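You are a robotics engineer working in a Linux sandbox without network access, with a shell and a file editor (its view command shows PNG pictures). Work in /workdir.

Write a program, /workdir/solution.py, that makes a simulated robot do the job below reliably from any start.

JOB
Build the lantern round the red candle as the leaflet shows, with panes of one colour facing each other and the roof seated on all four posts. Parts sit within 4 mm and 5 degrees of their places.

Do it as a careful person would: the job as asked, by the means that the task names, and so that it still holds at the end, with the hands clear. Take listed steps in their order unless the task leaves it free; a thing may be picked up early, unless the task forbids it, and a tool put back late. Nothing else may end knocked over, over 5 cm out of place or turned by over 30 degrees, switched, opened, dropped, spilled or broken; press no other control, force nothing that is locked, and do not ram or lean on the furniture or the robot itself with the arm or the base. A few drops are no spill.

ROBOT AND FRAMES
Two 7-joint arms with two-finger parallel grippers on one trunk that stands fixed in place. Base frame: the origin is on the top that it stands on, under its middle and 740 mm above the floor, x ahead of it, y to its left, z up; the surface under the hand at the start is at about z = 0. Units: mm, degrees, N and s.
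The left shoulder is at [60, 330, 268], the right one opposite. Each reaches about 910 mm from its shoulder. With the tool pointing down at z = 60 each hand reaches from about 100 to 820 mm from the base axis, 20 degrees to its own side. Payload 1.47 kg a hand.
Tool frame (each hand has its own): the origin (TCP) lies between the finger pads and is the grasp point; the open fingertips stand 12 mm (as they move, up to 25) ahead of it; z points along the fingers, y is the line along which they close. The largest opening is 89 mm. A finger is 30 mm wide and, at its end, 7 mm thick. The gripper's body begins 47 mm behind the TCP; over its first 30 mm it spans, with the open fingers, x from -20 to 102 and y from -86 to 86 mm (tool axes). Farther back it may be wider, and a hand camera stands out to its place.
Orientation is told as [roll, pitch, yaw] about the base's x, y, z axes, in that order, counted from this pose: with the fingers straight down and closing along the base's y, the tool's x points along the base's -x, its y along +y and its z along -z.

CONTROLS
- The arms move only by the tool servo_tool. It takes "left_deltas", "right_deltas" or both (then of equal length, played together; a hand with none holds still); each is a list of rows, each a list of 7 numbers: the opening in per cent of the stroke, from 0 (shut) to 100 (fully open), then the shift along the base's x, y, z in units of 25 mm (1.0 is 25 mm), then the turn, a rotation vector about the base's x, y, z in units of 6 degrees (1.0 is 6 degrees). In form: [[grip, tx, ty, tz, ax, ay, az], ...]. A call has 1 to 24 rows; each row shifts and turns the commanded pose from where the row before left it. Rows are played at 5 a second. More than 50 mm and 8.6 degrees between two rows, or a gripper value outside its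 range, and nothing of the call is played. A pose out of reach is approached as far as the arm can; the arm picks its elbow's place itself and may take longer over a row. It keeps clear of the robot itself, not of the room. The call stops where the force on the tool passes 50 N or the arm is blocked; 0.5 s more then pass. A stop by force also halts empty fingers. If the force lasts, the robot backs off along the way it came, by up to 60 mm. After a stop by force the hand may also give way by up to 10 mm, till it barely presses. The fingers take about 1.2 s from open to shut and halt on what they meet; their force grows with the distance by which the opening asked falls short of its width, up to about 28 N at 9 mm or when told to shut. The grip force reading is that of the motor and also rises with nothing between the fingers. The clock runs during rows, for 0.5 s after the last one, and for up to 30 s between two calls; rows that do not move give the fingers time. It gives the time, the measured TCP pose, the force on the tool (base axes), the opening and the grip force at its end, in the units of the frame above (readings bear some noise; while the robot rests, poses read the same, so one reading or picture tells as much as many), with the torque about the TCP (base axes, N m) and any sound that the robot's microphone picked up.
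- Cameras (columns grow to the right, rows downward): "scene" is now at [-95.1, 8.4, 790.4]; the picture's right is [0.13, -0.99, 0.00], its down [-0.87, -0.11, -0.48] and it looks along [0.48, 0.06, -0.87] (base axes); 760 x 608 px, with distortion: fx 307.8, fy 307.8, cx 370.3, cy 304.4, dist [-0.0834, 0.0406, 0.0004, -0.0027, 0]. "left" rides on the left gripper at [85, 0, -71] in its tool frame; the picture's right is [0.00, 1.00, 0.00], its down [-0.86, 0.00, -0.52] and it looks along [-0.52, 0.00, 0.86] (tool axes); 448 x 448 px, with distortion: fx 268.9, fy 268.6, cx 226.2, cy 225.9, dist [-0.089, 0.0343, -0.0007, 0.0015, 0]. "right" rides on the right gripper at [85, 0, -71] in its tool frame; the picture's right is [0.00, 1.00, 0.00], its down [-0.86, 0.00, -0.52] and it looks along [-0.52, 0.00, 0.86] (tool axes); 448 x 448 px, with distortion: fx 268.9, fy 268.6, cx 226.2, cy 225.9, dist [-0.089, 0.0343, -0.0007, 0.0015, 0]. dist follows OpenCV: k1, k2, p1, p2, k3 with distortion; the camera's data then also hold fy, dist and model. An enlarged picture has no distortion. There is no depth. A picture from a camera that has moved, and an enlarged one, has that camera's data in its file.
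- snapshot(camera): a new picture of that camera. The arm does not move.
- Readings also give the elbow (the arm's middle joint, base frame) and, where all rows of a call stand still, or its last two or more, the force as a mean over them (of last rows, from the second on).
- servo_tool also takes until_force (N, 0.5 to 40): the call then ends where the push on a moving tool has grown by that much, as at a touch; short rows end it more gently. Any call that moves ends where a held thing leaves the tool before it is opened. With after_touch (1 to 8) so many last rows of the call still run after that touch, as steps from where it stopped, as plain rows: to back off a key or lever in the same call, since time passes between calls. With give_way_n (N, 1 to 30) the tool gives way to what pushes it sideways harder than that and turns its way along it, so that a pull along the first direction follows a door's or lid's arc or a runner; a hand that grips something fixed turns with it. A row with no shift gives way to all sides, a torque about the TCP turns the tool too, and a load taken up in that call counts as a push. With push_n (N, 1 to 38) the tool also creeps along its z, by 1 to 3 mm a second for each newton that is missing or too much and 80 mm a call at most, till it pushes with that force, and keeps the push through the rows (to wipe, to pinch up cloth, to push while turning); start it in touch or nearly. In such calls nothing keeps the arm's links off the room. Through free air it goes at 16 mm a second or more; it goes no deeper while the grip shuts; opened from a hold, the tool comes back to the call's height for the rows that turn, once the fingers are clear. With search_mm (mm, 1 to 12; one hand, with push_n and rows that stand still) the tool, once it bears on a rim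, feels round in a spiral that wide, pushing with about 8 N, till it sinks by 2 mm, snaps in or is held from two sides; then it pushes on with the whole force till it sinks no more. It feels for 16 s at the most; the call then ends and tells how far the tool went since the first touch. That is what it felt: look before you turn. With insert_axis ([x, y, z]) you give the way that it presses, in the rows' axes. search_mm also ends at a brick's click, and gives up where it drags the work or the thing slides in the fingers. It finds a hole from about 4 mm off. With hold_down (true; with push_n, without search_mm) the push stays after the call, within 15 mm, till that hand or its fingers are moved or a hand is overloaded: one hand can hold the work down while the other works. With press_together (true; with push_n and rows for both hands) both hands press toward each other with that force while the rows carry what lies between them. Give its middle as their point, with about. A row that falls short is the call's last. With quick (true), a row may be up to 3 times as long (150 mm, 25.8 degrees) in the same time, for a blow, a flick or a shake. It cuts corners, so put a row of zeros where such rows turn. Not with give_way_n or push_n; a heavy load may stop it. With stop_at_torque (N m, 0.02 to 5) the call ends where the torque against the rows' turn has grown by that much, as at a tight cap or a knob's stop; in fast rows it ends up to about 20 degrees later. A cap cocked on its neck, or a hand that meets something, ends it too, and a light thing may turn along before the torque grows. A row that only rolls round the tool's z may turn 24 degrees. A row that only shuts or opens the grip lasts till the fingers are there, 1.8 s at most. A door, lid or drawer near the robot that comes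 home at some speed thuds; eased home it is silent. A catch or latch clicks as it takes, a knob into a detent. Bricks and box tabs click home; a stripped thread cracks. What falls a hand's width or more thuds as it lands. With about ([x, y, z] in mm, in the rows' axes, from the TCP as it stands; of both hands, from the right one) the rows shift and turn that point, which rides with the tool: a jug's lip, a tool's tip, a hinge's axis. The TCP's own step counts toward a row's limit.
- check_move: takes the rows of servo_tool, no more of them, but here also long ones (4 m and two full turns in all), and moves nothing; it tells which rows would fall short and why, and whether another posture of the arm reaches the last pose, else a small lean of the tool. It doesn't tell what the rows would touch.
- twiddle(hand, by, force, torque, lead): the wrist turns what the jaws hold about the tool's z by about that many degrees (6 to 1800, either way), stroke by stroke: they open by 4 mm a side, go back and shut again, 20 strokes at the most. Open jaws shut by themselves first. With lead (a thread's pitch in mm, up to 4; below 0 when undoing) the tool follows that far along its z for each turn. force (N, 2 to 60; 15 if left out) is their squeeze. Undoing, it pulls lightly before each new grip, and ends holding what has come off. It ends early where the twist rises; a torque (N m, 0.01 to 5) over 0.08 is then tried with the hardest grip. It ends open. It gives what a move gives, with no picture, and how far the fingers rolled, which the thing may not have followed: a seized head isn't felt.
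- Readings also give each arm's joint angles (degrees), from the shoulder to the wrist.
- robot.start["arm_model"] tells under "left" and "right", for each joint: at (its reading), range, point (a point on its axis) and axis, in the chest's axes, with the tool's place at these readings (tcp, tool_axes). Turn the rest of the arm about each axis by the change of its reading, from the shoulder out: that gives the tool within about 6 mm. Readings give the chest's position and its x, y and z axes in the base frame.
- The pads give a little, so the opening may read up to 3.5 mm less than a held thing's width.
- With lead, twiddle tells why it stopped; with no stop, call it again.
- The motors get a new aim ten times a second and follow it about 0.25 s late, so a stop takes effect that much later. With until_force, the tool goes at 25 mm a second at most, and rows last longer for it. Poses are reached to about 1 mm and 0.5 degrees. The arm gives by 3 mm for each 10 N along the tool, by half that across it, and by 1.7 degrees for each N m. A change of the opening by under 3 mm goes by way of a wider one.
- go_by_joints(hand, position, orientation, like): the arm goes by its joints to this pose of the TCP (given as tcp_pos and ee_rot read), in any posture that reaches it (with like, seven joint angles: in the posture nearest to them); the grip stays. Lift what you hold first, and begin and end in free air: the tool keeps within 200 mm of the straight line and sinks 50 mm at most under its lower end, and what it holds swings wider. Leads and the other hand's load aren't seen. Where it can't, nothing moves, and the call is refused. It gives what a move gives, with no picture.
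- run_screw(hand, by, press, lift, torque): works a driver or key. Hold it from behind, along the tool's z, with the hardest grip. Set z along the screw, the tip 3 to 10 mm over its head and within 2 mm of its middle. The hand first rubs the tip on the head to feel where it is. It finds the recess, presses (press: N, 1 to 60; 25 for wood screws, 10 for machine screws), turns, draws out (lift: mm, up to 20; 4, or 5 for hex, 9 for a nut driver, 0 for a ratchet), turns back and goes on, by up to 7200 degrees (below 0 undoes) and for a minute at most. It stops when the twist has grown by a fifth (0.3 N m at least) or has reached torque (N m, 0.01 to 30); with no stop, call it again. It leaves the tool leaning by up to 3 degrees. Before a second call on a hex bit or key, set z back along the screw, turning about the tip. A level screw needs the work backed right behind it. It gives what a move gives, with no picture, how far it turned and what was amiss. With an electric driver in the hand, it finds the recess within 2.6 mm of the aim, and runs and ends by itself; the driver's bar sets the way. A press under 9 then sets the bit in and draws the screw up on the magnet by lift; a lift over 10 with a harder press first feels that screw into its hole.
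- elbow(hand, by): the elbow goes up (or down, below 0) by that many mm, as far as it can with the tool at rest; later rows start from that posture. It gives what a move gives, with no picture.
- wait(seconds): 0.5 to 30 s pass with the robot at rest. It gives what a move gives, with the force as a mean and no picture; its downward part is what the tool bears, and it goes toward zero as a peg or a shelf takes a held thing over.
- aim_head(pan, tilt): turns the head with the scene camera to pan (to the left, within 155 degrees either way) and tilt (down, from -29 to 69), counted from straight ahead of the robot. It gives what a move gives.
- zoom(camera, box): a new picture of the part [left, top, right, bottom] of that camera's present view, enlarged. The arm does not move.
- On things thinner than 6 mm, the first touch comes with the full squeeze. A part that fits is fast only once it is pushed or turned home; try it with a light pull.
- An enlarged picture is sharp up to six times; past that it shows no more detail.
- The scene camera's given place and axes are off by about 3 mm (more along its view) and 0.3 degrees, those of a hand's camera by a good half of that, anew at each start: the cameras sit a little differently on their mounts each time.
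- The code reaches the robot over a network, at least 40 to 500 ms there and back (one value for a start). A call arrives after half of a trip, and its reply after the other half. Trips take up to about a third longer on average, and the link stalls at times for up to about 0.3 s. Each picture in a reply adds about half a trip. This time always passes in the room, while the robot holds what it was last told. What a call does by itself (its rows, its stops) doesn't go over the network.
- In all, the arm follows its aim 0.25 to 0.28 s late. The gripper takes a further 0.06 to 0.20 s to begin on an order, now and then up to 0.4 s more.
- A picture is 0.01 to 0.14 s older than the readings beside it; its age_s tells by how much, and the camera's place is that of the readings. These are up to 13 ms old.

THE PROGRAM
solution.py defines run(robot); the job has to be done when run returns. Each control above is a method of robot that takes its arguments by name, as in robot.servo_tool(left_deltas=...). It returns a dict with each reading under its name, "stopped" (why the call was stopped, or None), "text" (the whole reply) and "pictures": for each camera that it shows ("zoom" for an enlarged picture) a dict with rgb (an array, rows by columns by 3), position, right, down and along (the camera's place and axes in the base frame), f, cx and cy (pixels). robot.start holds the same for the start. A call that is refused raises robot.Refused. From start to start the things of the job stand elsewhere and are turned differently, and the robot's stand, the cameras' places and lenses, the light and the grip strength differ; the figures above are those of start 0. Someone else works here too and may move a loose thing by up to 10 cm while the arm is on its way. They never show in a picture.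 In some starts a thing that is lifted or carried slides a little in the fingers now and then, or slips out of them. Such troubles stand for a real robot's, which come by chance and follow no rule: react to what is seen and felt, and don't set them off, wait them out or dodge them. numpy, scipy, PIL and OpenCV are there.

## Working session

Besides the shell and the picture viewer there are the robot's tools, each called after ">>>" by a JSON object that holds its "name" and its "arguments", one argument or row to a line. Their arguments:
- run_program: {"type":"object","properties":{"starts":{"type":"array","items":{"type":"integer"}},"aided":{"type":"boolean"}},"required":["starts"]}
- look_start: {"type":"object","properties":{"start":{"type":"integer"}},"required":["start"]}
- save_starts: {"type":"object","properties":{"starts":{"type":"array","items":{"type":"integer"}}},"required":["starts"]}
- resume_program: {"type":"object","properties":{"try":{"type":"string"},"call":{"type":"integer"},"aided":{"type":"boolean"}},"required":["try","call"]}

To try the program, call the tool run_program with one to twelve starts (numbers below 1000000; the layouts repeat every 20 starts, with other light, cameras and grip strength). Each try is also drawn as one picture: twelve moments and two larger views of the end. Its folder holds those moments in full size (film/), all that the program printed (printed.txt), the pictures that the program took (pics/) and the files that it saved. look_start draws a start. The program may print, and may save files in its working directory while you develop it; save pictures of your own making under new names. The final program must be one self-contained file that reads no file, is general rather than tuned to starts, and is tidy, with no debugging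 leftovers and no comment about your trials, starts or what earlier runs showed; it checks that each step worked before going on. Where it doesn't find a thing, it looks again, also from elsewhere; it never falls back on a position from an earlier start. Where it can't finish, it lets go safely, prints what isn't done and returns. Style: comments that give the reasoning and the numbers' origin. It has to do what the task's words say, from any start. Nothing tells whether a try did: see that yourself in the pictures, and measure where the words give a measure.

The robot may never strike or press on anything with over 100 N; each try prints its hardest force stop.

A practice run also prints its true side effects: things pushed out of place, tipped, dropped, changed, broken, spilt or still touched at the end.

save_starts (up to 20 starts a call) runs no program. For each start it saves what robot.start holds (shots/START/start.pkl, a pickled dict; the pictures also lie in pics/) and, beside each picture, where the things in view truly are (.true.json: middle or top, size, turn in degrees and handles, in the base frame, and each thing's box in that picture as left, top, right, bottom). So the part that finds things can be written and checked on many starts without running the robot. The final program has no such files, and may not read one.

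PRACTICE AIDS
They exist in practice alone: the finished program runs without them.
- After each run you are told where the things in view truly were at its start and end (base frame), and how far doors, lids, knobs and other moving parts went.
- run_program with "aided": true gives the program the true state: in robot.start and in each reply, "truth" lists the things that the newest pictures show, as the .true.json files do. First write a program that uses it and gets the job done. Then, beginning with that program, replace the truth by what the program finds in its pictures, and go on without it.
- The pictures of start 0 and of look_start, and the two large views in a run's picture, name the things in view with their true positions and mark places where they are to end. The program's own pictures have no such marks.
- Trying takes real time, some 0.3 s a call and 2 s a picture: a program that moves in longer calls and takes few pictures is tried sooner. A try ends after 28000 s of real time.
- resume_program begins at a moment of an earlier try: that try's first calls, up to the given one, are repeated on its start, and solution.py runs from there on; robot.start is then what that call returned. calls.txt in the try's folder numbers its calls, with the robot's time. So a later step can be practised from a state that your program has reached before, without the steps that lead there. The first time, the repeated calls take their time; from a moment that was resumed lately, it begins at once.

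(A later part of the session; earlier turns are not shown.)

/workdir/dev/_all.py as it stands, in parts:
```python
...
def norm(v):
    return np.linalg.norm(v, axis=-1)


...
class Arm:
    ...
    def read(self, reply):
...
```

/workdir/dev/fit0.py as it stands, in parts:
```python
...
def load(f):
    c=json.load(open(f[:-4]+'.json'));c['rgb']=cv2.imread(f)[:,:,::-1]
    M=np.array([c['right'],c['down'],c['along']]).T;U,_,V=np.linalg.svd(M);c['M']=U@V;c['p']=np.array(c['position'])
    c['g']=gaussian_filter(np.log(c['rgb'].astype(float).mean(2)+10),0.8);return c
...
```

```bash
cd /workdir; cat src/50_bench.py
```

```text
# ----------------------------------------------------------------------------------------------
# The bench: what stands where, and how to find out.
# ----------------------------------------------------------------------------------------------

CLEAR = 185.0            # fingertips and carried parts cross at this height, over the posts
FLAT = np.array([1, 1, 0, 0, 0, 1.0])      # the pose numbers that are free on a table

# Where the parts stand in their blocks.
SLOTS = {POST: [pose([x, 0, RACK_FLOOR + POST_LENGTH]) for x in POST_HOLES],
         PANE: [pose([x, 0, RACK_FLOOR + PANE_HEIGHT], 90) for x in PANE_SLOTS]}

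# Where they belong on the foot, in the leaflet's order. The grooves of each post face its
# neighbours; pane i stands between the posts i and i + 1.
PLACES = {(CANDLE, 0): pose([0, 0, FOOT_TOP - RECESS_DEPTH + CANDLE_HEIGHT]),
          **{(POST, i): pose(yaw=90 * i) @ pose([-SOCKET, -SOCKET, POST_TOP]) for i in range(4)},
          **{(PANE, i): pose(yaw=90 * i) @ pose([0, -SOCKET, FOOT_TOP + PANE_HEIGHT])
             for i in range(4)},
          (ROOF, 0): pose([0, 0, POST_TOP - ROOF_SOCKET_DEPTH + ROOF_HEIGHT])}

# A way that an arm might go: legs are (stop, height to cross at); the note tells what it is for.
Way = namedtuple("Way", "cost arm legs note")


class Moved(Trouble):
    """Someone may have moved a thing."""

    def __init__(self, shape):
        super().__init__(f"the {NAMES[shape]} isn't where it was")
        self.shape = shape


class Missing(Trouble):
    def __init__(self, shape):
        super().__init__(f"the {NAMES[shape]} isn't standing anywhere in sight")
        self.shape = shape


class OutOfReach(Trouble):
    def __init__(self, shape):
        super().__init__(f"no arm can take the {NAMES[shape]} from where it is")


def around(shape, T, margin):
    return np.vstack([box.corners() for box in shape.placed(T, margin)])


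def standing(shape, T=np.eye(4)):
    return at_height(upright(T), LENGTH.get(shape, 0))


def stands(shape, T):
    return tilt_of(T) < 4 and abs(T[2, 3] - LENGTH[shape]) < 4


class Bench:
    def __init__(self, robot):
        self.robot = robot
        self.arms = left, right = Arm(robot, "left"), Arm(robot, "right")
        left.partner, right.partner = right, left
        self.busy = {left, right}          # the arms that aren't parked
        self.overview = None               # the head's last whole picture
        self.where = {}                    # the foot, the blocks and loose parts, as last seen
        self.stale = set()                 # those of them that may have gone from there
        self.far = 280.0                   # the kit lies short of this x, the leaflet beyond it
        self.stock = {POST: [0, 1, 2, 3], PANE: [0, 1, 2, 3]}      # slots believed to be filled
        self.placed = {}                   # key of PLACES -> the part's pose on the foot

    @property
    def foot(self):
        return self.where[FOOT]

    def place(self, key):
        return self.foot @ PLACES[key]

    def in_rack(self, shape, slot):
        return self.where[RACKS[shape]] @ SLOTS[shape][slot]

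    def built(self, arm=None, but=None):
        """Boxes for what is in the way of a look at the lantern: the parts on the foot and the
        one in the fingers. The dark foot shows through the panes, a post doesn't."""
        boxes = [box for key in self.placed if key != but and (but or key[0] is not PANE)
                 for box in key[0].placed(self.place(key), 0 if key[0] is PANE else 1)]
        if arm and arm.shape:
            boxes += arm.shape.placed(arm.part(), 0.2 if arm.shape is PANE else 1.5)
        return boxes

    def things(self, but=None):
        """All that is known to be there, as (shape, pose), but for the part at a pose."""
        things = list(self.where.items())
        things += [(shape, self.in_rack(shape, slot)) for shape, slots in self.stock.items()
                   if RACKS[shape] in self.where for slot in slots]
        things += [(key[0], self.place(key)) for key in self.placed]
        return [(shape, T) for shape, T in things if but is None or not same_place(T, but)]

    # -- room for the hands

    def obstacles(self, but=None):
        """Points all over the things, and over those parts of the robot that stay put."""
        boxes = [box for shape, T in self.things(but) for box in shape.placed(T)]
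        boxes += [Box.along(arm.shoulder, arm.shoulder + 330 * Z, 42) for arm in self.arms]
        return np.vstack([box.dots() for box in [*boxes, *TRUNK, MAST]])

    def trespass(self, points):
        """How far points may reach into the leaflet, which leans back from just behind the kit, or
        into a wall: one stands 200 mm or more behind the kit, one 600 mm or more to the right."""
        x, y, z = points.T
        return max(0, (x - 0.7 * z).max() - self.far - 10, x.max() - self.far - 185, -580 - y.min())

    def crowding(self, hand, opening, obstacles):
        """How badly a hand stands to what is around it; infinite if it would touch."""
        corners = hull(hand, opening)
        near = obstacles[((obstacles > corners.min(0) - 20) & (obstacles < corners.max(0) + 20)).all(1)]
        room = min(box.moved(hand).distance(near).min(initial=20) for box in hand_boxes(opening))
        # Fingertips may be sent a little into the table: they stop at its touch.
        if room < 1 or corners[:16, 2].min() < -4 or corners[16:, 2].min() < 3:
            return np.inf
        return 20 * max(0, 18 - room) + 12 * self.trespass(corners)

    def stops_at(self, arm, hand, opening, obstacles):
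        """(cost, stop) for each way in which the arm may stand with its hand at a pose."""
        stops = arm.windings(hand)
        crowding = self.crowding(hand, opening, obstacles) if stops else np.inf
        return [(crowding + arm.strain(stop), stop) for stop in stops if crowding < np.inf]

    def free_spots(self, shape):
        """The few best places to stand a part on bare table: roomy, and between the arms."""
        grid = np.mgrid[150:self.far:30, -300:301:30].reshape(2, -1).T
        room = np.minimum(KDTree(self.obstacles()[:, :2]).query(grid)[0], self.far - grid[:, 0])
        room -= norm(shape.corners(np.eye(4))[:, :2]).max()
        costs = np.where(room > 8, 4 * np.maximum(0, 70 - room) + norm(grid - [300, 0]) / 2, np.inf)
        spots = []
        while len(spots) < 4 and costs.min() < np.inf:
            best = grid[costs.argmin()]
            spots.append((costs.min(), standing(shape, pose([*best, 0]))))
            costs[norm(grid - best) < 80] = np.inf
        return spots

    # -- the arms' turns

    def cruise(self, arm):
        """The height at which the TCP crosses the table."""
        hang = norm(arm.tip() - at(arm.pose)) if arm.shape else 25
        return hang + CLEAR + (50 if (ROOF, 0) in self.placed else 0)

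    def way_aside(self, arm):
        """The stops out to its own side, clear of the other arm and of the head's view, or None."""
        home = pose([330, 450 * arm.sign, 390])
        easy = arm.easy_yaw(home)
        yaws = [np.clip(arm.yaw, easy - reach, easy + reach) for reach in (120, 60, 0)]
        return next(filter(None, (arm.route((Stop(home @ pose(yaw=yaw), yaw), 330))
                                  for yaw in yaws)), None)

    def park(self, arm):
        stops = self.way_aside(arm)
        if stops is None:
            raise Trouble(f"the {arm.side} arm finds no way aside")
        self.go(arm, stops)
        self.busy.discard(arm)

    def use(self, arm):
        if arm.partner in self.busy:
            self.park(arm.partner)

    def go(self, arm, stops):
        """Along a route. Far under the crossing height the hand feels its way, for not all that
        stands on the table is mapped."""
        self.busy.add(arm)
        low = len(stops) > 1 and stops[-1].pose[2, 3] < self.cruise(arm) - 15
        arm.move(*stops[:-1] if low else stops,
                 wary=not arm.shape and arm.bearing(stops[-1].pose)[1] < 370)
        if not arm.shape:
            arm.lift_elbow()
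        if low:
            arm.move(stops[-1], stride=4, until_force=5)

    def choose(self, ways, together=False):
        """The cheapest of the ways that its arm can go, and the stops along it; else None twice.
        Where a stop fails, those like it are likely to fail too, and get dearer."""
        def marks(stop):
            return np.r_[at(stop.pose) / 50, stop.yaw / 40, stop.pose[:2, 2] / 0.2]

        costs = np.array([way.cost for way in ways] + [np.inf])
        for _ in range(20):
            if costs.min() == np.inf:
                break
            way = ways[costs.argmin()]
            if not together:
                self.use(way.arm)
            stops = way.arm.route(*way.legs)
            if stops:
                return way, stops
            leg = -1 if len(way.legs) == 1 or way.arm.route(*way.legs[:-1]) else -2
            unlike = np.array([norm(marks(other.legs[leg][0]) - marks(way.legs[leg][0]))
                               if other.arm is way.arm else np.inf for other in ways])
            costs[:-1] += np.where(unlike < 0.1, np.inf, 200 * np.exp(-unlike ** 2))
        return None, None

    def watch(self, T, height, ahead, yaws=range(0, 360, 30), arms=None):
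        """Takes a hand `ahead` mm past a place, so that its camera is nearly over it. Gives the
        arm. `yaws` are the hand's turns to choose from."""
        ways = []
        for arm, yaw in itertools.product(arms or self.arms, yaws):
            hand = pose(at(T) * [1, 1, 0], yaw) @ pose([ahead, 0, height])
            eye = at(hand @ arm.camera)
            # The trunk or an arm's own column may stand between the camera and the place.
            hidden = any(box.hides(eye, at(T)[None]).any()
                         for box in [MAST, *TRUNK, arm.limbs()[0], arm.partner.limbs()[0]])
            cost = abs(arm.bearing(T)[1] - 380) / 4 + 25 * (arm not in self.busy) \
                + 100 * (not arm.calibrated) + 500 * hidden
            ways += [Way(cost + arm.strain(stop, arm.yaw), arm, [(stop, self.cruise(arm))], None)
                     for stop in arm.windings(hand)
                     if arm.elbow_out(hand) < 475 and not self.trespass(hull(hand, STROKE))]
        way, stops = self.choose(ways)
        if way is None:
            raise Trouble(f"no hand can get over {at(T).round()}")
        self.go(way.arm, stops)
        return way.arm

    # -- finding things

    def scene(self, points=None):
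        """A picture from the head, enlarged to the points."""
        blockers = self.arms[0].robot_boxes()
        if points is None:
            picture = self.robot.snapshot(camera="scene")["pictures"]["scene"]
            self.overview = View(picture, blockers=blockers)
            return self.overview
        picture = self.robot.zoom(camera="scene", box=self.overview.box_round(points))
        return View(picture["pictures"]["zoom"], blockers=blockers, white=self.overview.white)

    def lookouts(self, shape):
        """Ways to take a picture of the table: from the head, turned this way and that, then
        from the hands, place by place. A foot with parts on it shows best from right above."""
        if shape is FOOT and self.placed:
            with suppress(Trouble):
                yield self.watch(self.foot, 420, -60, arms=[a for a in self.arms if not a.shape]).look
        for arm in self.arms:
            self.use(arm)
        yield self.scene
        # The head sits behind its axis, so a pan shifts the viewpoint as well.
        for pan in (35.0, -35.0, 0.0):
            self.robot.aim_head(pan=pan, tilt=62.0)
            yield self.scene
        for arm in self.arms:
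            for x, y in ((300, 480), (380, 260), (300, 60), (150, 170), (480, 450), (480, 60)):
                with suppress(Trouble):
                    yield self.watch(pose([x, y * arm.sign, 0]), 400, -20, arms=[arm]).look

    def recognise(self, shape, view, look):
        """Notes where the thing is, if it stands on the table in this view."""
        last = self.where.get(shape)
        for rough in spot(view, shape, standing(shape), least=0.25)[:3]:
            blockers = [box.moved(rough @ inv(last)) for box in self.built()] \
                if shape is FOOT and self.placed else []
            found = fit(shape, rough, [look(around(shape, rough, 15))], (3, 3, 3, 0.3, 0.3, 3),
                        blockers)
            # One block passes for the other with a support of up to 0.6.
            if found.support > (0.68 if shape in RACKS.values() else 0.6) and found.count > 60:
                T = standing(shape, found.pose)
                self.where[shape] = T if last is None else nearest_alike(T, last, shape.period)
                self.stale.discard(shape)
                if shape not in LENGTH:
                    self.far = max(self.far, shape.corners(T)[:, 0].max())
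                return True
        return False

    def locate(self, shape):
        """Where a thing stands on the table; it is looked for if that isn't known."""
        if shape in self.stale or shape not in self.where:
            if not any(self.recognise(shape, look(), look) for look in self.lookouts(shape)):
                raise Missing(shape)
        return self.where[shape]

    def refresh(self, arm, shape, spread=3.0, views=()):
        """A close look at a thing on the table from where the hand is, unless it is hidden."""
        guess = self.where[shape]
        views = [arm.look(around(shape, guess, 3 * spread)), *views]
        # To a camera that isn't calibrated, the table is a little higher or lower, and aslant.
        afloat = np.array([0, 0, 2, 0.2, 0.2, 0]) * (not arm.calibrated)
        blockers = self.built(arm) if shape is FOOT else []
        found = max((fit(shape, guess, views, FLAT * s + afloat, blockers) for s in (1, spread)),
                    key=lambda found: found.support)
        if found.count > 40:
            if found.support < 0.42:
                raise Moved(shape)
            self.where[shape] = standing(shape, found.pose)
        return self.where[shape]

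    def calibrate(self, arm):
        """Sights the foot from several sides and two heights, to learn how the camera sits. An arm
        that can't get round the foot goes without, and only fetches."""
        self.use(arm)
        easy = arm.easy_yaw(self.foot)
        sightings, misses = [], 0
        for yaw, offset in ((-85, (10, 40, 300)), (-85, (-20, -35, 210)), (0, (40, 35, 210)),
                            (0, (-40, -40, 300)), (85, (60, -30, 300)), (85, (0, 35, 210)),
                            (130, (40, 0, 260)), (45, (70, 0, 240)), (-45, (70, 0, 280)),
                            (-130, (40, 0, 230))):
            yaw = easy + yaw * arm.sign
            goal = Stop(pose(at(self.foot), yaw) @ pose(offset), yaw)
            stops = arm.route((goal, self.cruise(arm))) if len(sightings) < 6 else None
            if stops is None:
                continue
            self.go(arm, stops)
            if not sightings:
                arm.white = arm.look().table_colour()
            view = arm.look(around(FOOT, self.foot, 18))
            first = fit(FOOT, self.foot, [view], (6, 6, 2, 0.3, 0.3, 3), self.built())
            found = fit(FOOT, first.pose, [view], (2, 2, 2, 1, 1, 1), self.built())
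            if found.count > 180 and found.support > 0.7:
                self.where[FOOT] = standing(FOOT, found.pose)
                sightings.append((view, found))
            elif found.count > 180 and (misses := misses + 1) > 2:
                raise Moved(FOOT)
        if len(sightings) >= 3:
            mount, foot, misfit = calibrate(sightings, self.foot)
            if misfit > 8:
                raise Moved(FOOT)
            arm.mount, arm.calibrated, self.where[FOOT] = mount, True, foot

    # -- posts and panes

    def sight_post(self, arm, guess, spread, blockers=()):
        """The pose of a post whose top faces the hand, grooves and all, or None."""
        view = arm.look(apply(guess, CORNERS * (12 + 2 * spread)))
        found = fit(POST, guess, [view], (spread, spread, 0.5, 0.5, 0.5, 2), blockers)
        return groove_turn(found.pose, [view], blockers) if found.support > 0.5 else None

    def measure_post(self, arm, corner):
        """Where the top of a post in the lantern is, or was if it is hidden now: it can lean in
        its socket."""
        key = POST, corner % 4
        view = arm.look(apply(self.place(key), CORNERS * 16))
        found = max((fit(POST, self.place(key), [view], (s, s, 0.3, 0.4 * s, 0.4 * s, 1.5),
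                         self.built(arm, key)) for s in (1, 2.5)), key=lambda f: round(f.support * 6))
        if found.count > 20:
            if found.support < 0.45:
                raise Trouble("a post isn't standing in its socket")
            self.placed[key] = inv(self.foot) @ found.pose
        return self.foot @ self.placed[key]

    def read_panes(self, arm):
        """The colour of each pane in the block, by slot. From over the block's middle no pane
        covers another."""
        poses = [self.in_rack(PANE, slot) for slot in range(4)]
        view = arm.look(np.vstack([around(PANE, T, 8) for T in poses]))
        block = PANE_RACK.placed(self.where[PANE_RACK], -0.3)
        colours = {}
        for slot, T in enumerate(poses):
            # A pane leans by 2 degrees either way; halfway up, its face shows whichever it is.
            support = max(fit(PANE, T @ pose(-109 * Z) @ turn(X, lean) @ pose(109 * Z), [view],
                              (1, 0.5, 0.3, 0.3, 0.3, 0.5), block).support for lean in (-2, 2))
            _, tint, _ = view.tint_at(apply(T, np.linspace([-32, 0, -53], [32, 0, -53], 17)))
            _, _, light = view.tint_at(apply(T, np.linspace([-32, 0, -98], [32, 0, -98], 17)))
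            # An empty slot is under 0.25 times as bright as the table, a filled one over 0.37.
            # Amber has a saturation over 0.28, frosted under 0.11.
            if support > 0.4 and light > 0.3:
                colours[slot] = "amber" if tint > 0.18 else "frosted"
        return colours

    # -- parts that have fallen

    def scout(self, shape, near, radius, colour, guesses=()):
        """Pictures the table round a place from as many of four sides as can be. Gives the best
        fit of a stray part there."""
        def fitting(T):
            x, _, z = shape.corners(T).T
            # Behind the kit is the leaflet, with drawings of the parts.
            return (z.min() > -4 and (x - 0.7 * z).min() < self.far + 40
                    and colour in (None, colour and pane_colour(T, views, self.built())))

        place = pose([min(near[0], self.far + 10), max(near[1], -450), 0])
        region = np.c_[circle(radius) + near[:2], [0] * 48]
        for arm in self.arms:
            arm.opening = STROKE
        arm = self.watch(place, 380, -45)
        views = [arm.look(region)]
        easy = arm.easy_yaw(place)
        for yaw in sorted(easy + wrap(arm.yaw + np.array([90, 180, 270]) - easy)):
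            with suppress(Trouble):
                views.append(self.watch(place, 380, -45, [yaw], [arm]).look(region))
        reach = radius / 3 if guesses else radius
        return pick_out(shape, views, self.things(), near, reach, fitting, guesses)

    def wick_sign(self, candle):
        """How plainly the pale wick shows against the top of a candle that lies: over 0.4 if it is
        there, under 0.15 if not."""
        with suppress(Trouble):
            facing = np.degrees(np.arctan2(-candle[1, 2], -candle[0, 2]))
            arm = self.watch(candle @ pose(100 * Z), 215, 70, facing + np.arange(-90, 91, 30))
            view = arm.look(apply(candle, CORNERS * 30))
            face = apply(candle, np.mgrid[-12:12.1:0.5, -12:12.1:0.5, 0:1].reshape(3, -1).T)
            if view.shows(face).all():
                _, strength, _ = view.tint(view.sample(view.rgb, view.project(face)[None])[0])
                return 1 - np.percentile(strength, 0.5) / np.median(strength)
        return 0.25

    def find_stray(self, shape, near, colour=None):
        """Looks for a part that may lie in any pose: round `near`, and then all over the table.
        Gives the pose, or None."""
        grid = [np.array([x, y, 0]) for x in (130, 390) for y in (-420, -140, 140, 420)]
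        for place in [near, *sorted(grid, key=lambda p: norm(p - near))]:
            with suppress(Trouble):
                found = self.scout(shape, place, 210, colour)
                # Clutter gets a support of up to 0.5; so may a part with its length misplaced.
                if found.support > 0.4:
                    found = self.scout(shape, middle_of(shape, found.pose), 160, colour, [found.pose])
                if found.support > 0.62:
                    break
        else:
            return None
        ends = [found.pose, flipped(shape, found.pose)]
        if shape is CANDLE and 55 < tilt_of(found.pose) < 125:
            return max(ends, key=self.wick_sign)
        T = found.pose if shape is ROOF else min(ends, key=tilt_of)
        return standing(shape, T) if stands(shape, T) else T
```

View /workdir/runs/039_start117/film/06_663s.png

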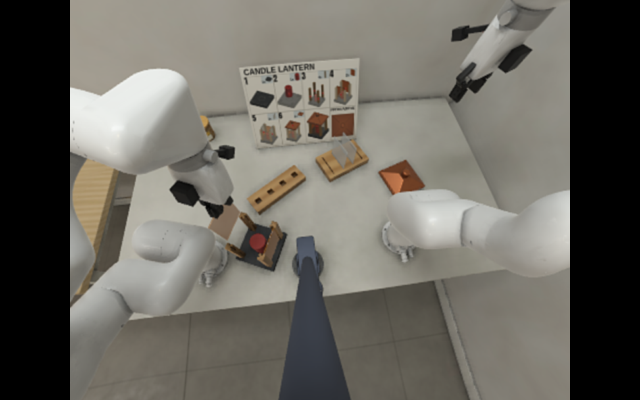

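View /workdir/runs/039_start117/film/07_825s.png

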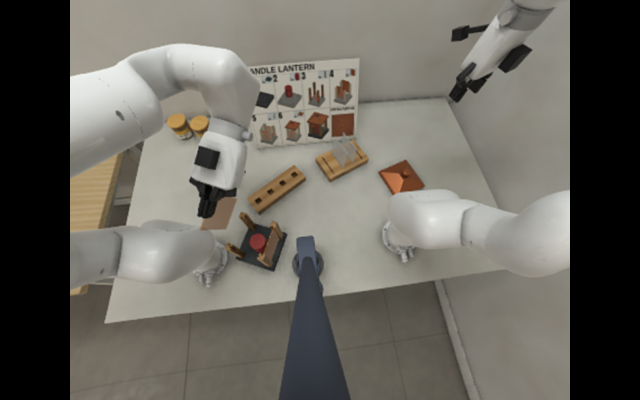

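```bash
cd /workdir; cat > /tmp/a.py <<'E'
import pickle, numpy as np, re, glob, os
np.set_printoptions(precision=1, suppress=True, linewidth=200)
for d in ['028_start37','036_start57','039_start77','039_start97','039_start117','039_start137']:
    f='runs/%s/'%d
    if not os.path.exists(f+'elb.pkl'): print(d,'no elb'); continue
    E=pickle.load(open(f+'elb.pkl','rb'))
    L=open(f+'log.txt').read().split('\n')
    print('==',d)
    for l in L:
        if '>> install' in l:
            n=int(l[1:].split()[0])
            e=[x for x in E if x[0]<=n][-1]; s=e[2]; r=e[3]
            p=np.array(r[s+'_tcp_pos']); 
            dist=np.hypot(p[0]-60,p[1]-330)
            if dist<200:
                print(n,s,p,r[s+'_ee_rot'],'dist %.0f'%dist,'dir %.0f'%np.degrees(np.arctan2(p[1]-330,p[0]-60)),'J',r['left_joint angles'],r['left_elbow'])
E
python3 /tmp/a.py; cat dev/kin.py | head -60
```

```text
== 028_start37
143 left [ 84.1 142.5 246.4] [0.0, -15.0, 126.0] dist 189 dir -83 J [33.5, -55.5, 29.6, 148.6, 22.7, 98.7, -5.5] [-136.2, 427.2, 472.9]
194 right [144.4 172.5 319.9] [0.1, -0.1, -113.8] dist 179 dir -62 J [0.2, -35.0, -15.5, 120.2, -8.7, 94.0, -73.2] [-66.9, 343.1, 537.2]
201 right [147.  172.8 318. ] [-0.3, -0.7, -113.6] dist 180 dir -61 J [0.2, -35.0, -15.5, 120.1, -8.7, 94.0, -73.2] [-66.9, 343.1, 537.2]
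351 left [142.6 169.2 319. ] [0.0, 14.9, -114.2] dist 181 dir -63 J [-1.3, -76.5, 35.4, 138.7, 21.1, 109.3, 83.2] [-209.7, 291.1, 378.1]
533 left [ 54.4 206.3 318.7] [0.1, -14.9, 66.4] dist 124 dir -93 J [124.6, -60.8, -12.3, 142.4, -9.8, 112.4, 3.7] [197.9, 513.1, 455.2]
665 left [ 35.9 165.  314. ] [-0.1, -0.1, 66.4] dist 167 dir -98 J [44.3, -74.3, 22.3, 145.2, 22.2, 106.6, -56.2] [-144.6, 503.3, 392.7]
820 left [105.6 189.1 297. ] [0.5, -30.1, 156.0] dist 148 dir -72 J [39.2, -45.3, 6.5, 142.1, 15.3, 111.2, 20.7] [-75.7, 435.1, 508.0]
881 right [ 83.3 145.4 252.7] [-0.3, -12.3, 156.2] dist 186 dir -83 J [-9.9, -34.3, -8.7, 120.6, -5.0, 93.3, -41.7] [-61.6, 317.4, 539.2]
== 036_start57
137 left [ 83.5 144.3 245.2] [0.1, -15.3, 126.5] dist 187 dir -83 J [26.1, -59.4, 33.7, 148.4, 25.8, 101.7, -10.6] [-157.4, 409.1, 451.1]
226 left [141.6 167.7 317.8] [0.0, 14.9, -113.7] dist 182 dir -63 J [0.8, -75.1, 35.5, 138.8, 20.6, 108.5, 85.8] [-214.3, 304.3, 385.1]
375 left [ 55.5 208.2 319. ] [-0.1, -15.0, 66.3] dist 122 dir -92 J [121.6, -60.6, -10.7, 142.6, -9.1, 112.4, 1.4] [189.8, 521.9, 454.8]
487 left [103.1 187.9 313.5] [0.1, -14.9, 155.9] dist 148 dir -73 J [22.7, -61.4, 18.1, 142.2, 18.7, 112.3, 10.3] [-164.9, 404.3, 451.4]
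520 left [107.  187.4 344.4] [-0.2, -10.1, 156.7] dist 150 dir -72 J [22.9, -62.4, 16.8, 137.5, 17.2, 113.4, 11.7] [-164.4, 405.4, 447.1]
826 left [100.7 190.7 298.2] [0.0, 0.7, -23.8] dist 145 dir -74 J [44.2, -72.6, 12.5, 150.7, 12.4, 101.9, -153.3] [-138.8, 506.7, 401.7]
839 left [103.4 189.8 296.7] [0.0, 0.6, -24.3] dist 147 dir -73 J [45.6, -71.9, 11.8, 151.0, 11.7, 100.9, -152.8] [-132.3, 507.9, 406.6]
== 039_start77
112 left [ 83.9 144.8 245.2] [0.1, -14.8, 126.1] dist 187 dir -83 J [97.4, -50.1, -16.4, 150.8, -4.2, 90.5, 34.6] [98.0, 520.9, 493.2]
183 left [142.3 168.4 317.6] [0.0, 15.0, -113.9] dist 181 dir -63 J [5.5, -72.1, 34.6, 139.3, 18.6, 106.7, 89.8] [-206.5, 325.5, 399.4]
272 left [ 61.8 208.2 319.3] [0.0, -15.2, 156.2] dist 122 dir -89 J [32.4, -67.8, 14.3, 143.8, 18.6, 117.4, 18.9] [-158.6, 451.4, 426.1]
381 left [105.1 188.3 314.5] [0.3, -14.9, 156.1] dist 149 dir -72 J [29.2, -59.6, 14.6, 142.5, 16.8, 110.4, 15.2] [-145.5, 430.5, 458.6]
527 left [ 36.1 165.4 299.4] [-0.1, -0.1, 65.8] dist 166 dir -98 J [47.9, -74.8, 22.3, 148.2, 22.0, 104.3, -54.5] [-137.6, 517.0, 393.0]
631 left [ 84.8 145.1 256.3] [-0.2, -22.0, 126.2] dist 187 dir -82 J [33.5, -47.6, 29.0, 144.1, 19.8, 102.3, -3.6] [-109.4, 413.2, 502.0]
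== 039_start97
117 left [ 84.7 145.7 246.1] [-0.3, -15.2, 126.3] dist 186 dir -82 J [96.7, -49.6, -15.9, 150.5, -3.9, 90.9, 34.2] [99.6, 516.7, 494.6]
192 left [142.8 168.6 318.2] [0.0, 14.9, -113.8] dist 181 dir -63 J [8.9, -69.8, 33.6, 139.5, 17.0, 105.5, 92.9] [-199.2, 341.6, 411.4]
298 left [ 55.5 208.9 319.7] [-0.1, -15.0, 66.0] dist 121 dir -92 J [121.9, -60.6, -10.8, 142.4, -9.2, 112.6, 1.3] [191.7, 519.9, 458.0]
411 left [105.5 190.2 316.1] [0.0, -15.5, 156.1] dist 147 dir -72 J [29.4, -58.9, 14.3, 142.0, 16.3, 110.9, 15.3] [-140.3, 429.7, 463.9]
532 left [ 36.9 167.1 297.3] [0.0, 0.1, 66.4] dist 165 dir -98 J [55.2, -72.9, 19.5, 149.3, 19.2, 101.8, -48.4] [-106.2, 540.4, 400.3]
601 left [ 84.2 146.7 254.4] [-0.2, -22.1, 126.5] dist 185 dir -82 J [43.4, -44.6, 22.1, 145.0, 16.5, 99.9, 2.6] [-81.2, 435.7, 511.2]
== 039_start117
114 left [ 82.8 145.3 246.4] [-0.3, -15.1, 125.9] dist 186 dir -83 J [92.2, -48.7, -12.1, 150.5, -1.7, 90.7, 31.2] [78.2, 515.3, 501.0]
191 right [143.3 172.2 318.1] [0.2, 15.1, -113.8] dist 178 dir -62 J [0.3, -34.8, -15.7, 119.4, -8.9, 94.7, -73.5] [-65.6, 344.8, 537.3]
337 left [ 55.8 208.9 318.7] [0.0, -15.3, 65.8] dist 121 dir -92 J [117.8, -59.9, -8.8, 142.7, -8.2, 112.1, -1.9] [172.4, 529.0, 458.8]
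447 left [107.5 189.8 319.5] [0.4, -13.7, 155.9] dist 148 dir -71 J [15.8, -63.5, 20.0, 141.2, 19.7, 114.0, 4.7] [-178.5, 377.3, 442.7]
511 left [ 97.3 194.8 368.4] [-0.2, -34.7, 153.9] dist 140 dir -75 J [16.7, -43.6, 19.4, 127.7, 17.2, 128.6, 7.3] [-105.3, 358.5, 514.9]
== 039_start137
116 left [ 83.5 147.  244.6] [-0.2, -15.3, 125.9] dist 185 dir -83 J [99.6, -50.5, -18.0, 150.8, -5.1, 91.1, 35.9] [109.0, 519.1, 496.2]
208 left [144.1 170.5 319.3] [0.2, 15.2, -113.7] dist 180 dir -62 J [7.1, -71.0, 33.9, 139.4, 17.4, 106.0, 91.2] [-203.9, 334.3, 405.2]
355 left [ 54.4 207.5 319. ] [0.1, -14.8, 66.2] dist 123 dir -93 J [116.9, -59.8, -8.5, 142.7, -7.8, 111.6, -2.1] [169.2, 528.2, 460.3]
466 left [105.1 189.2 313.7] [0.0, -15.0, 156.2] dist 148 dir -72 J [26.0, -60.3, 16.3, 142.4, 17.4, 111.3, 12.8] [-149.7, 417.0, 457.8]
614 left [ 37.7 165.4 300.3] [0.1, 0.1, 66.5] dist 166 dir -98 J [46.4, -75.1, 22.2, 148.1, 22.3, 104.8, -55.1] [-140.4, 513.0, 390.0]
753 right [ 86.2 143.7 254.9] [0.0, -21.9, 126.3] dist 188 dir -82 J [-12.4, -33.8, -7.7, 120.2, -4.3, 93.6, -115.2] [-56.6, 310.3, 539.1]
import pickle,numpy as np
from scipy.spatial.transform import Rotation as R
from scipy.optimize import least_squares
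np.set_printoptions(precision=1,suppress=True,linewidth=170)
M=pickle.load(open('/workdir/shots/0/start.pkl','rb'))['arm_model']
def fk(side,q):
    m=M[side]; T=np.eye(4); pts=[]
    for a,p,ax,qq in zip(m['at'],m['point'],m['axis'],q):
        pts.append(T[:3,:3]@p+T[:3,3]+[0,0,268])
        S=np.eye(4); S[:3,:3]=R.from_rotvec(np.array(ax)/np.linalg.norm(ax)*(qq-a),degrees=True).as_matrix(); S[:3,3]=p-S[:3,:3]@p; T=T@S
    return T[:3,:3]@m['tcp']+T[:3,3]+[0,0,268], T[:3,:3]@np.array(m['tool_axes']).T, pts
if __name__=='__main__':
    print(*fk('right',[0]*7),sep='\n')
    # planar posture: min radius by height, tool down
    for z in (60,100,150,200,250,300,350,400,450):
        out=[]
        for r in range(60,400,10):
            f=lambda x:np.r_[(fk('right',[0,x[0],0,x[1],0,x[2],0])[0]-[60+r,-330,z]),100*(fk('right',[0,x[0],0,x[1],0,x[2],0])[1][:,2]-[0,0,-1])]
            s=least_squares(f,[-30,140,60],bounds=([-116,-3,-95],[118,181,178]))
            if s.cost<1: out.append((r,s.x))
            if len(out)>0: break
        print(z,out)
```

```bash
cd /workdir; cat > /tmp/b.py <<'E'
import re,glob,numpy as np
out=[]
for f in sorted(glob.glob('runs/0[23]*_start*/log.txt')):
    L=open(f).read().split('\n'); last=None; shape=None
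    for l in L:
        m=re.search(r'fit check_hold (\w+)',l)
        if m: shape=m.group(1)
        m=re.search(r'  hold \[([^\]]*)\]',l)
        if m: last=np.array(m.group(1).split(),float)
        m=re.search(r'  felt \[([^\]]*)\]',l)
        if m and last is not None:
            v=np.array(m.group(1).split(),float)
            out.append((np.linalg.norm(v-last[:3])*np.sign(v[2]-last[2]),shape,f.split('/')[1],l[:11]))
out.sort()
print(len(out))
for o in out[:25]+out[-14:]: print('%.1f'%o[0],*o[1:])
E
python3 /tmp/b.py; for s in $(seq 0 19); do python3 - <<E
import json,glob
f=glob.glob('/workdir/shots/$s/pics/*scene*.true.json')
d=json.load(open(f[0]))
d=d if isinstance(d,list) else d.get('things',d)
print($s,[(t['name'],t.get('middle')) for t in d if 'foot' in t['name'] or 'base' in t['name']])
E
done
```

```text
573
-29.0 pane 039_start117 [454   673]
-28.8 pane 036_start57 [492   737]
-27.5 post 021_start15 [230   329]
-27.1 post 022_start5 [426   585]
-26.5 post 021_start4 [377   466]
-26.2 post 020_start5 [367   585]
-26.0 post 021_start2 [225   329]
-25.5 post 020_start3 [362   608]
-25.3 post 020_start9 [329   574]
-25.1 post 021_start19 [295   380]
-25.1 post 022_start3 [482   695]
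-24.8 post 021_start17 [261   360]
-24.2 post 022_start0 [382   526]
-21.9 pane 039_start117 [518   763]
-18.7 pane 021_start17 [560   725]
-17.4 pane 022_start0 [729  1006]
-17.0 pane 039_start117 [469   694]
-16.2 roof 022_start0 [739  1020]
-14.8 post 021_start16 [243   327]
-14.0 post 036_start55 [219   346]
-13.6 post 036_start52 [175   250]
-13.3 post 039_start75 [434   755]
-12.8 post 028_start39 [233   290]
-12.3 pane 035_start44 [491   841]
-12.3 post 036_start53 [230   320]
16.0 pane 021_start17 [491   625]
16.4 pane 021_start19 [434   583]
16.7 candle 021_start19 [136   158]
18.2 pane 021_start2 [353   530]
18.9 candle 020_start5 [139   217]
21.4 candle 020_start3 [130   227]
23.1 roof 022_start0 [795  1139]
52.5 candle 022_start5 [199   259]
53.8 candle 022_start3 [203   282]
101.8 pane 020_start5 [509   810]
104.2 pane 020_start9 [675  1183]
137.9 post 022_start3 [332   481]
138.1 post 020_start9 [198   360]
141.3 post 020_start3 [225   402]
0 [('lantern foot', None)]
1 [('lantern foot', None)]
2 [('lantern foot', None)]
3 [('lantern foot', None)]
4 [('lantern foot', None)]
5 [('lantern foot', None)]
6 [('lantern foot', None)]
7 [('lantern foot', None)]
8 [('lantern foot', None)]
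9 [('lantern foot', None)]
10 [('lantern foot', None)]
11 [('lantern foot', None)]
12 [('lantern foot', None)]
13 [('lantern foot', None)]
14 [('lantern foot', None)]
15 [('lantern foot', None)]
16 [('lantern foot', None)]
17 [('lantern foot', None)]
18 [('lantern foot', None)]
19 [('lantern foot', None)]
```

```bash
cd /workdir; grep -n -B12 -A3 "^Trouble" runs/039_start137/log.txt | grep -v chk | cut -c1-170; echo ======; grep -n -B45 -A1 "^Trouble" runs/039_start75/log.txt | grep -v "chk\|genexpr" | cut -c1-170
```

```text
590-[663   817]   fit <genexpr> foot s0.64 n154 d [ 0.41 -0.51  0.    0.    0.    0.15] at [ 82.5 148.3   0. ] 66.3
591-[663   817]   fit <genexpr> foot s0.64 n154 d [ 0.41 -0.51  0.    0.    0.    0.15] at [ 82.5 148.3   0. ] 66.3
592-[664   817]   fit <genexpr> post s0.92 n85 d [-0.3  -0.09  0.06  0.05  0.17  1.47] at [107.1  84.7 158.1] 67.8
593-[664   817]   fit <genexpr> post s0.93 n85 d [-0.27 -0.08  0.05 -0.07  0.52  1.45] at [107.1  84.8 158. ] 67.7
594-[665   817]   fit <genexpr> post s0.86 n137 d [-0.4  -0.18 -0.04  0.11  0.13 -0.66] at [146.1 172.9 158. ] 155.6
595-[665   817]   fit <genexpr> post s0.88 n140 d [-0.34 -0.15  0.06  0.35  0.67 -0.74] at [146.1 172.9 158.1] 155.5
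596-[666   817]   fit <genexpr> post s0.36 n140 d [-0.16 -0.2  -0.   -0.28 -0.27  1.69] at [ 57.7 211.8 158. ] -112.0
597-[666   817]   fit <genexpr> post s0.36 n141 d [-0.17 -0.18  0.02 -0.33 -0.28  1.64] at [ 57.7 211.8 158. ] -112.1
598:Trouble: a post isn't standing in its socket.
599-[666   817] >> back_off
600-[667   817] @state
601-[667   817] >> inspect
--
615-[680   821]   fit <genexpr> post s0.82 n141 d [-0.35 -0.27 -0.05  0.1   0.1  -0.67] at [146.1 173.  157.9] 155.6
616-[681   821]   fit <genexpr> post s0.50 n135 d [-0.2  -0.27 -0.05 -0.34 -0.34  1.74] at [ 57.6 211.8 158. ] -112.0
617-[681   821]   fit <genexpr> post s0.48 n135 d [-0.21 -0.23 -0.   -0.4  -0.35  1.65] at [ 57.7 211.8 158. ] -112.1
618-[682   821]   fit <genexpr> post s0.88 n86 d [-0.21 -0.56  0.06 -0.11 -0.05 -0.65] at [ 18.8 123.2 158.1] -24.4
619-[682   821]   fit <genexpr> post s0.92 n86 d [-0.21 -0.48  0.04 -0.77  0.16 -0.68] at [ 18.8 123.3 158. ] -24.4
620-[682   821] >> fetch_loose
621-[683   821]   plan right cost 123 [(array([ 313., -406.,  149.]), -192, 'tilt 22'), (array([ 282., -399.,   70.]), -192, 'tilt 22'), (array([ 86., 144., 218.]), -234,
622-[686   826] ELBOW right
623-[691   836]   fit <genexpr> roof s0.78 n548 d [ 2.57  0.2   0.    0.   -0.    0.45] at [ 279.5 -397.2   65. ] 18.3
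624-[691   836]   fit <genexpr> roof s0.78 n548 d [ 2.57  0.2   0.    0.   -0.    0.45] at [ 279.5 -397.2   65. ] 18.3
625-[693   839]   fit <genexpr> roof s0.08 n494 d [-1.18  0.95  0.   -0.   -0.    0.25] at [ 278.  -396.6   65. ] 18.6
626-[693   839]   fit <genexpr> roof s0.09 n497 d [ -1.68 -13.73  -0.    -0.    -0.    -0.34] at [ 282.2 -410.7   65. ] 18.0
627:Trouble: the roof isn't where it was.
628-[693   839] >> back_off
629-[696   843] @state
630-[696   843] >> inspect
--
639-[707   849]   fit <genexpr> foot s0.65 n137 d [-0.16  0.13  0.    0.    0.    0.  ] at [ 82.3 148.2   0. ] 66.3
640-[707   849]   fit <genexpr> foot s0.65 n137 d [-0.16  0.14  0.    0.    0.    0.  ] at [ 82.3 148.2   0. ] 66.3
641-[708   849]   fit <genexpr> post s0.91 n85 d [-0.24 -0.22  0.01  0.13  0.04  1.42] at [107.   84.6 158. ] 67.7
642-[708   849]   fit <genexpr> post s0.91 n85 d [-0.25 -0.23 -0.    0.16  0.05  1.35] at [107.   84.6 158. ] 67.6
643-[709   849]   fit <genexpr> post s0.84 n136 d [-0.43 -0.52 -0.03  0.12  0.14 -0.68] at [146.1 173.1 158. ] 155.6
644-[709   849]   fit <genexpr> post s0.90 n140 d [-0.36 -0.49  0.08  0.37  0.72 -0.82] at [146.  173.1 158.1] 155.5
645-[710   849]   fit <genexpr> post s0.35 n137 d [-0.41 -0.18 -0.07 -0.3  -0.32 -1.97] at [ 57.6 211.9 157.9] -115.7
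646-[710   849]   fit <genexpr> post s0.33 n138 d [-0.07 -0.52 -0.04 -0.22 -0.19 -1.71] at [ 57.2 211.7 158. ] -115.4
647:Trouble: a post isn't standing in its socket.
648-[710   849] >> back_off
649-[711   849] @state
650-[711   849] >> inspect
======
142-[202   338]   feel touch_down True lowest 23.41 off [ 0.8   0.2  12.44] F [-0.3  0.7  0.9]
143-[203   341]   felt [-4.82 -0.17 17.73]
144-[205   341]   fit check_hold post s0.63 n131 d [ 0.4   2.64 -0.05 -0.39 -0.4  -0.04] at [220.7  74.4 180.7] -171.1
145-[205   341]   fit check_hold post s0.64 n133 d [ 0.41 -1.22 -0.03 -0.43 -0.4  -0.07] at [220.7  74.2 180.8] -171.1
146-[205   341]   fit check_hold post s0.47 n133 d [-0.23 -0.68  0.   -2.08 -0.16 -0.02] at [220.2  81.7 180.7] -171.0
147-[205   341]   fit check_hold post s0.72 n128 d [ 0.37  2.31 -0.05 -3.75  0.26  0.06] at [220.9  73.5 180.2] -170.9
148-[205   341]   fit check_hold post s0.72 n128 d [ 0.38 -1.26 -0.07 -3.87  0.26  0.05] at [221.   73.1 180.4] -170.9
149-[205   341]   fit check_hold post s0.51 n135 d [-0.12  0.5  -0.   -4.18  0.37 -0.01] at [220.5  79.3 180.3] -171.0
150-[205   341]   hold [-8.35  0.21 17.13  0.68 -8.33 -0.07] w 17.9
153-[210   351]   miss [0.27 1.35] z 0.08 aim [0. 0.]
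154-[214   358]   miss [0.29 1.11] z -0.02 aim [ 0.  -0.1]
155-[218   364]   miss [ 0.35 -0.27] z 0.06 aim [ 0.  -0.3]
156-[222   371]   miss [-0.37  1.08] z -0.12 aim [-0.7 -0.1]
157-[226   378]   miss [-1.18 -0.81] z 0.07 aim [-0.7 -0.3]
158-[230   384]   miss [-0.7   0.26] z 0.26 aim [-0.6 -0.1]
159-[234   391]   miss [-0.17  0.07] z -0.02 aim [ 0.3 -1. ]
160-[238   398]   miss [ 0.14 -0.11] z 0.07 aim [ 0.3 -1.2]
161-[242   405]   miss [-0.15  0.17] z -0.22 aim [ 0.3 -1.3]
162-[243   406]   enter False [ 0.63 -0.73  2.77] F [ 0.7  0.8 -0.7]
163-[246   414]   feel touch_down True lowest 23.85 off [ 1.1  -1.9  12.85] F [ 0.4 -0.4  0.9]
164-[247   417]   felt [-8.38  0.21 17.28]
165-[249   417]   fit check_hold post s0.64 n139 d [-0.32  3.07 -0.    0.13 -0.85  0.13] at [219.   76.5 181.7] -170.7
166-[249   417]   fit check_hold post s0.58 n141 d [-0.29  0.52 -0.04 -4.   -0.45  0.05] at [219.2  75.1 182.3] -170.8
167-[249   417]   fit check_hold post s0.43 n144 d [-0.42 -2.77  0.02 -1.17  0.1   0.01] at [217.5  86.2 181.1] -170.8
168-[249   417]   fit check_hold post s0.69 n142 d [-0.31  2.13  0.06 -1.05 -0.19  0.02] at [219.1  76.1 181.2] -170.7
169-[249   417]   fit check_hold post s0.67 n140 d [-0.29 -1.03 -0.03 -1.26 -0.23  0.05] at [219.2  75.4 181.9] -170.7
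170-[249   417]   fit check_hold post s0.64 n143 d [-0.46  5.   -0.01 -0.74 -0.24 -0.02] at [219.   77.3 180.3] -170.8
171-[249   417]   hold [-11.66  -0.1   16.25   0.88 -13.38  -0.02] w 17.9
174-[254   427]   miss [-0.2   0.83] z -0.40 aim [0. 0.]
175-[258   434]   miss [-0.59  0.22] z -0.31 aim [ 0.1 -0.5]
176-[262   441]   miss [0.12 0.37] z -0.90 aim [ 0.5 -0.5]
177-[266   448]   miss [0.73 0.38] z -0.80 aim [ 0.3 -0.9]
178-[270   455]   miss [ 0.42 -0.22] z -0.59 aim [ 0.1 -1. ]
179-[274   462]   miss [-1.12 -0.13] z -0.45 aim [-0.4 -1.2]
180-[278   470]   miss [0.41 0.09] z -0.71 aim [-0.1 -1.3]
181-[282   476]   miss [ 0.3  -1.54] z -0.80 aim [-0.1 -1.3]
182-[286   483]   miss [-1.24 -0.16] z -1.09 aim [-0.9 -1.3]
183-[290   490]   miss [ 1.87 -0.18] z -1.39 aim [ 1.7 -0.5]
184-[294   497]   miss [-1.21  0.21] z -1.71 aim [-0.9 -1.4]
185-[298   504]   miss [-0.85 -0.93] z -1.99 aim [-0.9 -1.4]
186-[299   506]   enter False [-1.16 -1.19 -1.88] F [-0.7 -1.1  2.5]
187:Trouble: the post doesn't go into its place.
188-[300   508] >> back_off
```

```bash
cd /workdir; sed -n 108,143p runs/039_start75/log.txt | grep -v "chk" | cut -c1-170; echo ...; sed -n 188,225p runs/039_start75/log.txt | grep -v "chk" | cut -c1-170; ls runs/039_start137/fit_666* runs/039_start137/fit_710* runs/039_start75/fit_1[6-9]* runs/039_start75/fit_205* runs/039_start75/fit_249*
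```

```text
[140   224]   fit check_hold post s0.93 n128 d [-0.27 -3.74  0.44  0.04  0.1   0.02] at [219.   79.4 336.1] -170.9
[140   224]   fit check_hold post s0.93 n128 d [-0.27  3.53  0.06  0.28  0.1  -0.09] at [218.9  80.1 335.7] -171.0
[140   224]   hold [-0.15 -0.27 16.31 -0.1   0.26 -0.05] w 17.9
[141   224]   fit <genexpr> foot s1.00 n211 d [-0.92  0.06  0.   -0.    0.    0.01] at [179.   23.6   0. ] 9.1
[141   224]   fit <genexpr> foot s1.00 n211 d [-0.92  0.06  0.   -0.    0.    0.01] at [179.   23.6   0. ] 9.1
[143   234]   feel touch_down True lowest 24.27 off [ 0.1   0.   13.27] F [-0.4 -0.1  0.7]
[144   236]   felt [-0.16 -0.27 16.04]
[146   236]   fit check_hold post s0.95 n126 d [ 0.66  0.01  0.03 -0.11 -0.09 -0.06] at [218.4  79.6 180.3] -171.0
[146   236]   fit check_hold post s0.96 n126 d [ 0.66 -3.96  0.06 -0.12 -0.09 -0.05] at [218.4  79.5 180.3] -171.0
[146   236]   fit check_hold post s0.96 n126 d [ 0.66  3.98  0.   -0.09 -0.09 -0.06] at [218.4  79.6 180.3] -171.0
[146   236]   hold [-0.17  0.39 16.07 -0.02  0.16 -0.1 ] w 17.9
[147   236]   fit <genexpr> foot s0.95 n205 d [ 0.22 -0.32  0.    0.    0.   -0.01] at [179.2  23.3   0. ] 9.1
[147   236]   fit <genexpr> foot s0.95 n205 d [ 0.22 -0.32  0.    0.    0.   -0.  ] at [179.2  23.3   0. ] 9.1
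[150   245]   miss [0.13 1.65] z -1.23 aim [0. 0.]
[154   252]   miss [-0.22  0.95] z -0.63 aim [0. 0.]
[158   259]   miss [-0.3   1.06] z -1.03 aim [ 0.  -0.2]
[162   266]   miss [0.21 1.54] z -1.33 aim [ 0.  -0.2]
[166   273]   miss [-0.74  0.22] z -1.13 aim [ 0.  -0.2]
[167   274]   enter False [ 0.51 -0.63  0.77] F [ 0.5  0.6 -0.5]
[170   282]   feel touch_down True lowest 22.93 off [ 0.   -1.   11.91] F [-1.2  0.   0.3]
[171   285]   felt [-0.16  0.39 17.14]
[173   285]   fit check_hold post s0.54 n133 d [-0.64 -0.51  0.02 -3.15 -0.51  0.1 ] at [219.   78.4 181.4] -170.8
[173   285]   fit check_hold post s0.67 n129 d [-0.55  0.66 -0.   -0.73 -0.97 -0.02] at [219.8  73.3 181.3] -170.9
[173   285]   fit check_hold post s0.40 n133 d [-0.54  0.14  0.02 -3.97 -0.28  0.04] at [218.4  81.7 181.4] -170.9
[173   285]   hold [-4.82 -0.16 17.14  0.95 -0.58 -0.13] w 17.9
[174   285]   fit <genexpr> foot s0.98 n192 d [-0.03 -0.01  0.    0.    0.   -0.01] at [179.2  23.3   0. ] 9.0
[174   285]   fit <genexpr> foot s0.98 n192 d [-0.03 -0.01  0.    0.    0.   -0.01] at [179.2  23.3   0. ] 9.0
[178   295]   miss [0.24 0.65] z 0.30 aim [0. 0.]
[182   302]   miss [-0.16 -0.77] z 0.20 aim [-0.1 -0.3]
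[186   308]   miss [-0.8   0.72] z -0.21 aim [-0.4  0.1]
[190   315]   miss [1.13 0.4 ] z -0.09 aim [ 0.5 -0.2]
[194   322]   miss [-0.25  0.46] z -0.39 aim [ 0.1 -0.3]
[198   329]   miss [1.37 0.56] z -0.39 aim [ 0.6 -0.6]
[199   330]   enter False [ 0.97 -0.53  2.81] F [ 0.5  0.6 -0.7]
[202   338]   feel touch_down True lowest 23.41 off [ 0.8   0.2  12.44] F [-0.3  0.7  0.9]
[203   341]   felt [-4.82 -0.17 17.73]
...
[300   508] >> back_off
[302   512] @state
[304   517] >> install
[305   517]   fit check_hold post s0.51 n134 d [ 0.6   5.    0.25 -1.79 -1.33 -0.08] at [229.8 -18.  333.9] 99.1
[305   517]   fit check_hold post s0.58 n135 d [ 0.62  1.66 -0.15 -1.96 -1.39  0.03] at [229.3 -18.1 334.5] 99.2
[305   517]   fit check_hold post s0.41 n126 d [ 0.3   0.25 -0.74  1.38 -0.42 -0.17] at [238.4 -16.9 332. ] 99.0
[305   517]   fit check_hold post s0.55 n134 d [ 0.63  3.93  1.2   1.21 -1.21 -0.04] at [229.6 -18.1 334. ] 99.3
[305   517]   fit check_hold post s0.55 n131 d [ 0.68  1.12  0.48 -3.13 -0.47  0.13] at [228.5 -18.2 334.4] 99.4
[305   517]   fit check_hold post s0.54 n123 d [-1.    0.16 -0.42 -4.77 -0.08 -0.11] at [237.5 -18.4 331.8] 99.2
[305   517]   fit check_hold post s0.43 n129 d [ 0.65 -0.3   1.07 -0.66 -0.5  -0.05] at [236.4 -16.9 335.2] 99.1
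[305   517]   fit check_hold post s0.47 n135 d [ 0.64  2.32 -0.83 -1.42  0.3  -0.07] at [229.9 -18.  334.4] 99.1
[305   517]   fit check_hold post s0.38 n125 d [ 0.65  0.61  1.77  0.52 -0.26  0.05] at [239.4 -16.4 335.1] 99.2
[305   517]   fit check_hold post s0.94 n131 d [ 0.69  3.54  1.81 -3.79  0.57 -0.13] at [228.6 -18.2 333.7] 99.2
[305   517]   fit check_hold post s0.94 n131 d [ 0.69 -0.07  0.54 -3.83  0.58 -0.18] at [228.4 -18.2 333.9] 99.1
[305   517]   fit check_hold post s0.78 n129 d [ 0.44  5.63  0.97 -3.3   0.45 -0.01] at [230.5 -18.1 331.7] 99.3
[305   517]   hold [-17.76   0.57  14.87   0.34 -25.17  -0.22] w 17.9
[306   517]   fit <genexpr> foot s1.00 n271 d [-0.17  0.48  0.    0.    0.   -0.02] at [179.   23.9   0. ] 9.0
[306   517]   fit <genexpr> foot s1.00 n271 d [-0.17  0.48  0.    0.    0.   -0.02] at [179.   23.9   0. ] 9.0
[308   526]   feel touch_down True lowest 23.45 off [-0.8  -0.1  12.42] F [-0.2 -0.2  0.5]
[309   529]   felt [-17.99   0.57  15.37]
[311   529]   fit check_hold post s0.95 n198 d [ 0.14  0.26 -0.07 -0.07  0.1  -0.07] at [233.  -16.1 181.2] 98.7
[311   529]   fit check_hold post s0.80 n196 d [ 0.25 -3.67 -0.05  0.14  0.16  0.04] at [233.3 -15.9 183. ] 98.8
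[311   529]   fit check_hold post s0.84 n194 d [ 0.01  2.91  0.04  0.26  0.01 -0.01] at [234.  -16.  179.7] 98.7
[311   529]   hold [-18.19   0.71  15.19   0.27 -25.24  -0.31] w 17.9
[312   529]   fit <genexpr> foot s1.00 n208 d [-0.04 -0.08  0.    0.    0.    0.03] at [179.   23.8   0. ] 9.0
[312   529]   fit <genexpr> foot s1.00 n208 d [-0.04 -0.08  0.    0.    0.    0.03] at [179.   23.8   0. ] 9.0
[316   539]   miss [-0.13  0.22] z -0.99 aim [0. 0.]
[320   546]   enter True [ 0.6  -0.68 -5.08] F [ 0.3  0.2 -0.6]
[321   550]   set_down True [ 0.7  -0.02  0.13] F [-0.6  0.8  1.4]
[321   550]   let go post top at [234.29 -15.51 158.13] on foot [ 48.45 -47.56 158.13] tilt 0.2 F [-0.6  0.8  1.4]
[324   554]   fit is_seated post s0.94 n114 d [ 0.36 -0.35 -0.19  0.03  0.    0.18] at [234.2 -15.6 157.8] 99.2
[325   554]   fit sight_post post s0.93 n135 d [-0.02  0.01  0.12 -0.03 -0.01  0.05] at [234.2 -15.6 157.9] 99.3
[325   554]   seated True
[325   554] @state
[325   554] >> fetch_post
[328   560] ELBOW left
[330   563] ELBOW left
[331   565] ELBOW left
runs/039_start137/fit_666_259_<genexpr>_post.jpg
runs/039_start137/fit_666_260_<genexpr>_post.jpg
runs/039_start137/fit_710_281_<genexpr>_post.jpg
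runs/039_start137/fit_710_282_<genexpr>_post.jpg
runs/039_start75/fit_173_060_check_hold_post.jpg
runs/039_start75/fit_173_061_check_hold_post.jpg
runs/039_start75/fit_173_062_check_hold_post.jpg
runs/039_start75/fit_174_063_<genexpr>_foot.jpg
runs/039_start75/fit_174_064_<genexpr>_foot.jpg
runs/039_start75/fit_205_065_check_hold_post.jpg
runs/039_start75/fit_205_066_check_hold_post.jpg
runs/039_start75/fit_205_067_check_hold_post.jpg
runs/039_start75/fit_205_068_check_hold_post.jpg
runs/039_start75/fit_205_069_check_hold_post.jpg
runs/039_start75/fit_205_070_check_hold_post.jpg
runs/039_start75/fit_249_073_check_hold_post.jpg
runs/039_start75/fit_249_074_check_hold_post.jpg
runs/039_start75/fit_249_075_check_hold_post.jpg
runs/039_start75/fit_249_076_check_hold_post.jpg
runs/039_start75/fit_249_077_check_hold_post.jpg
runs/039_start75/fit_249_078_check_hold_post.jpg
```

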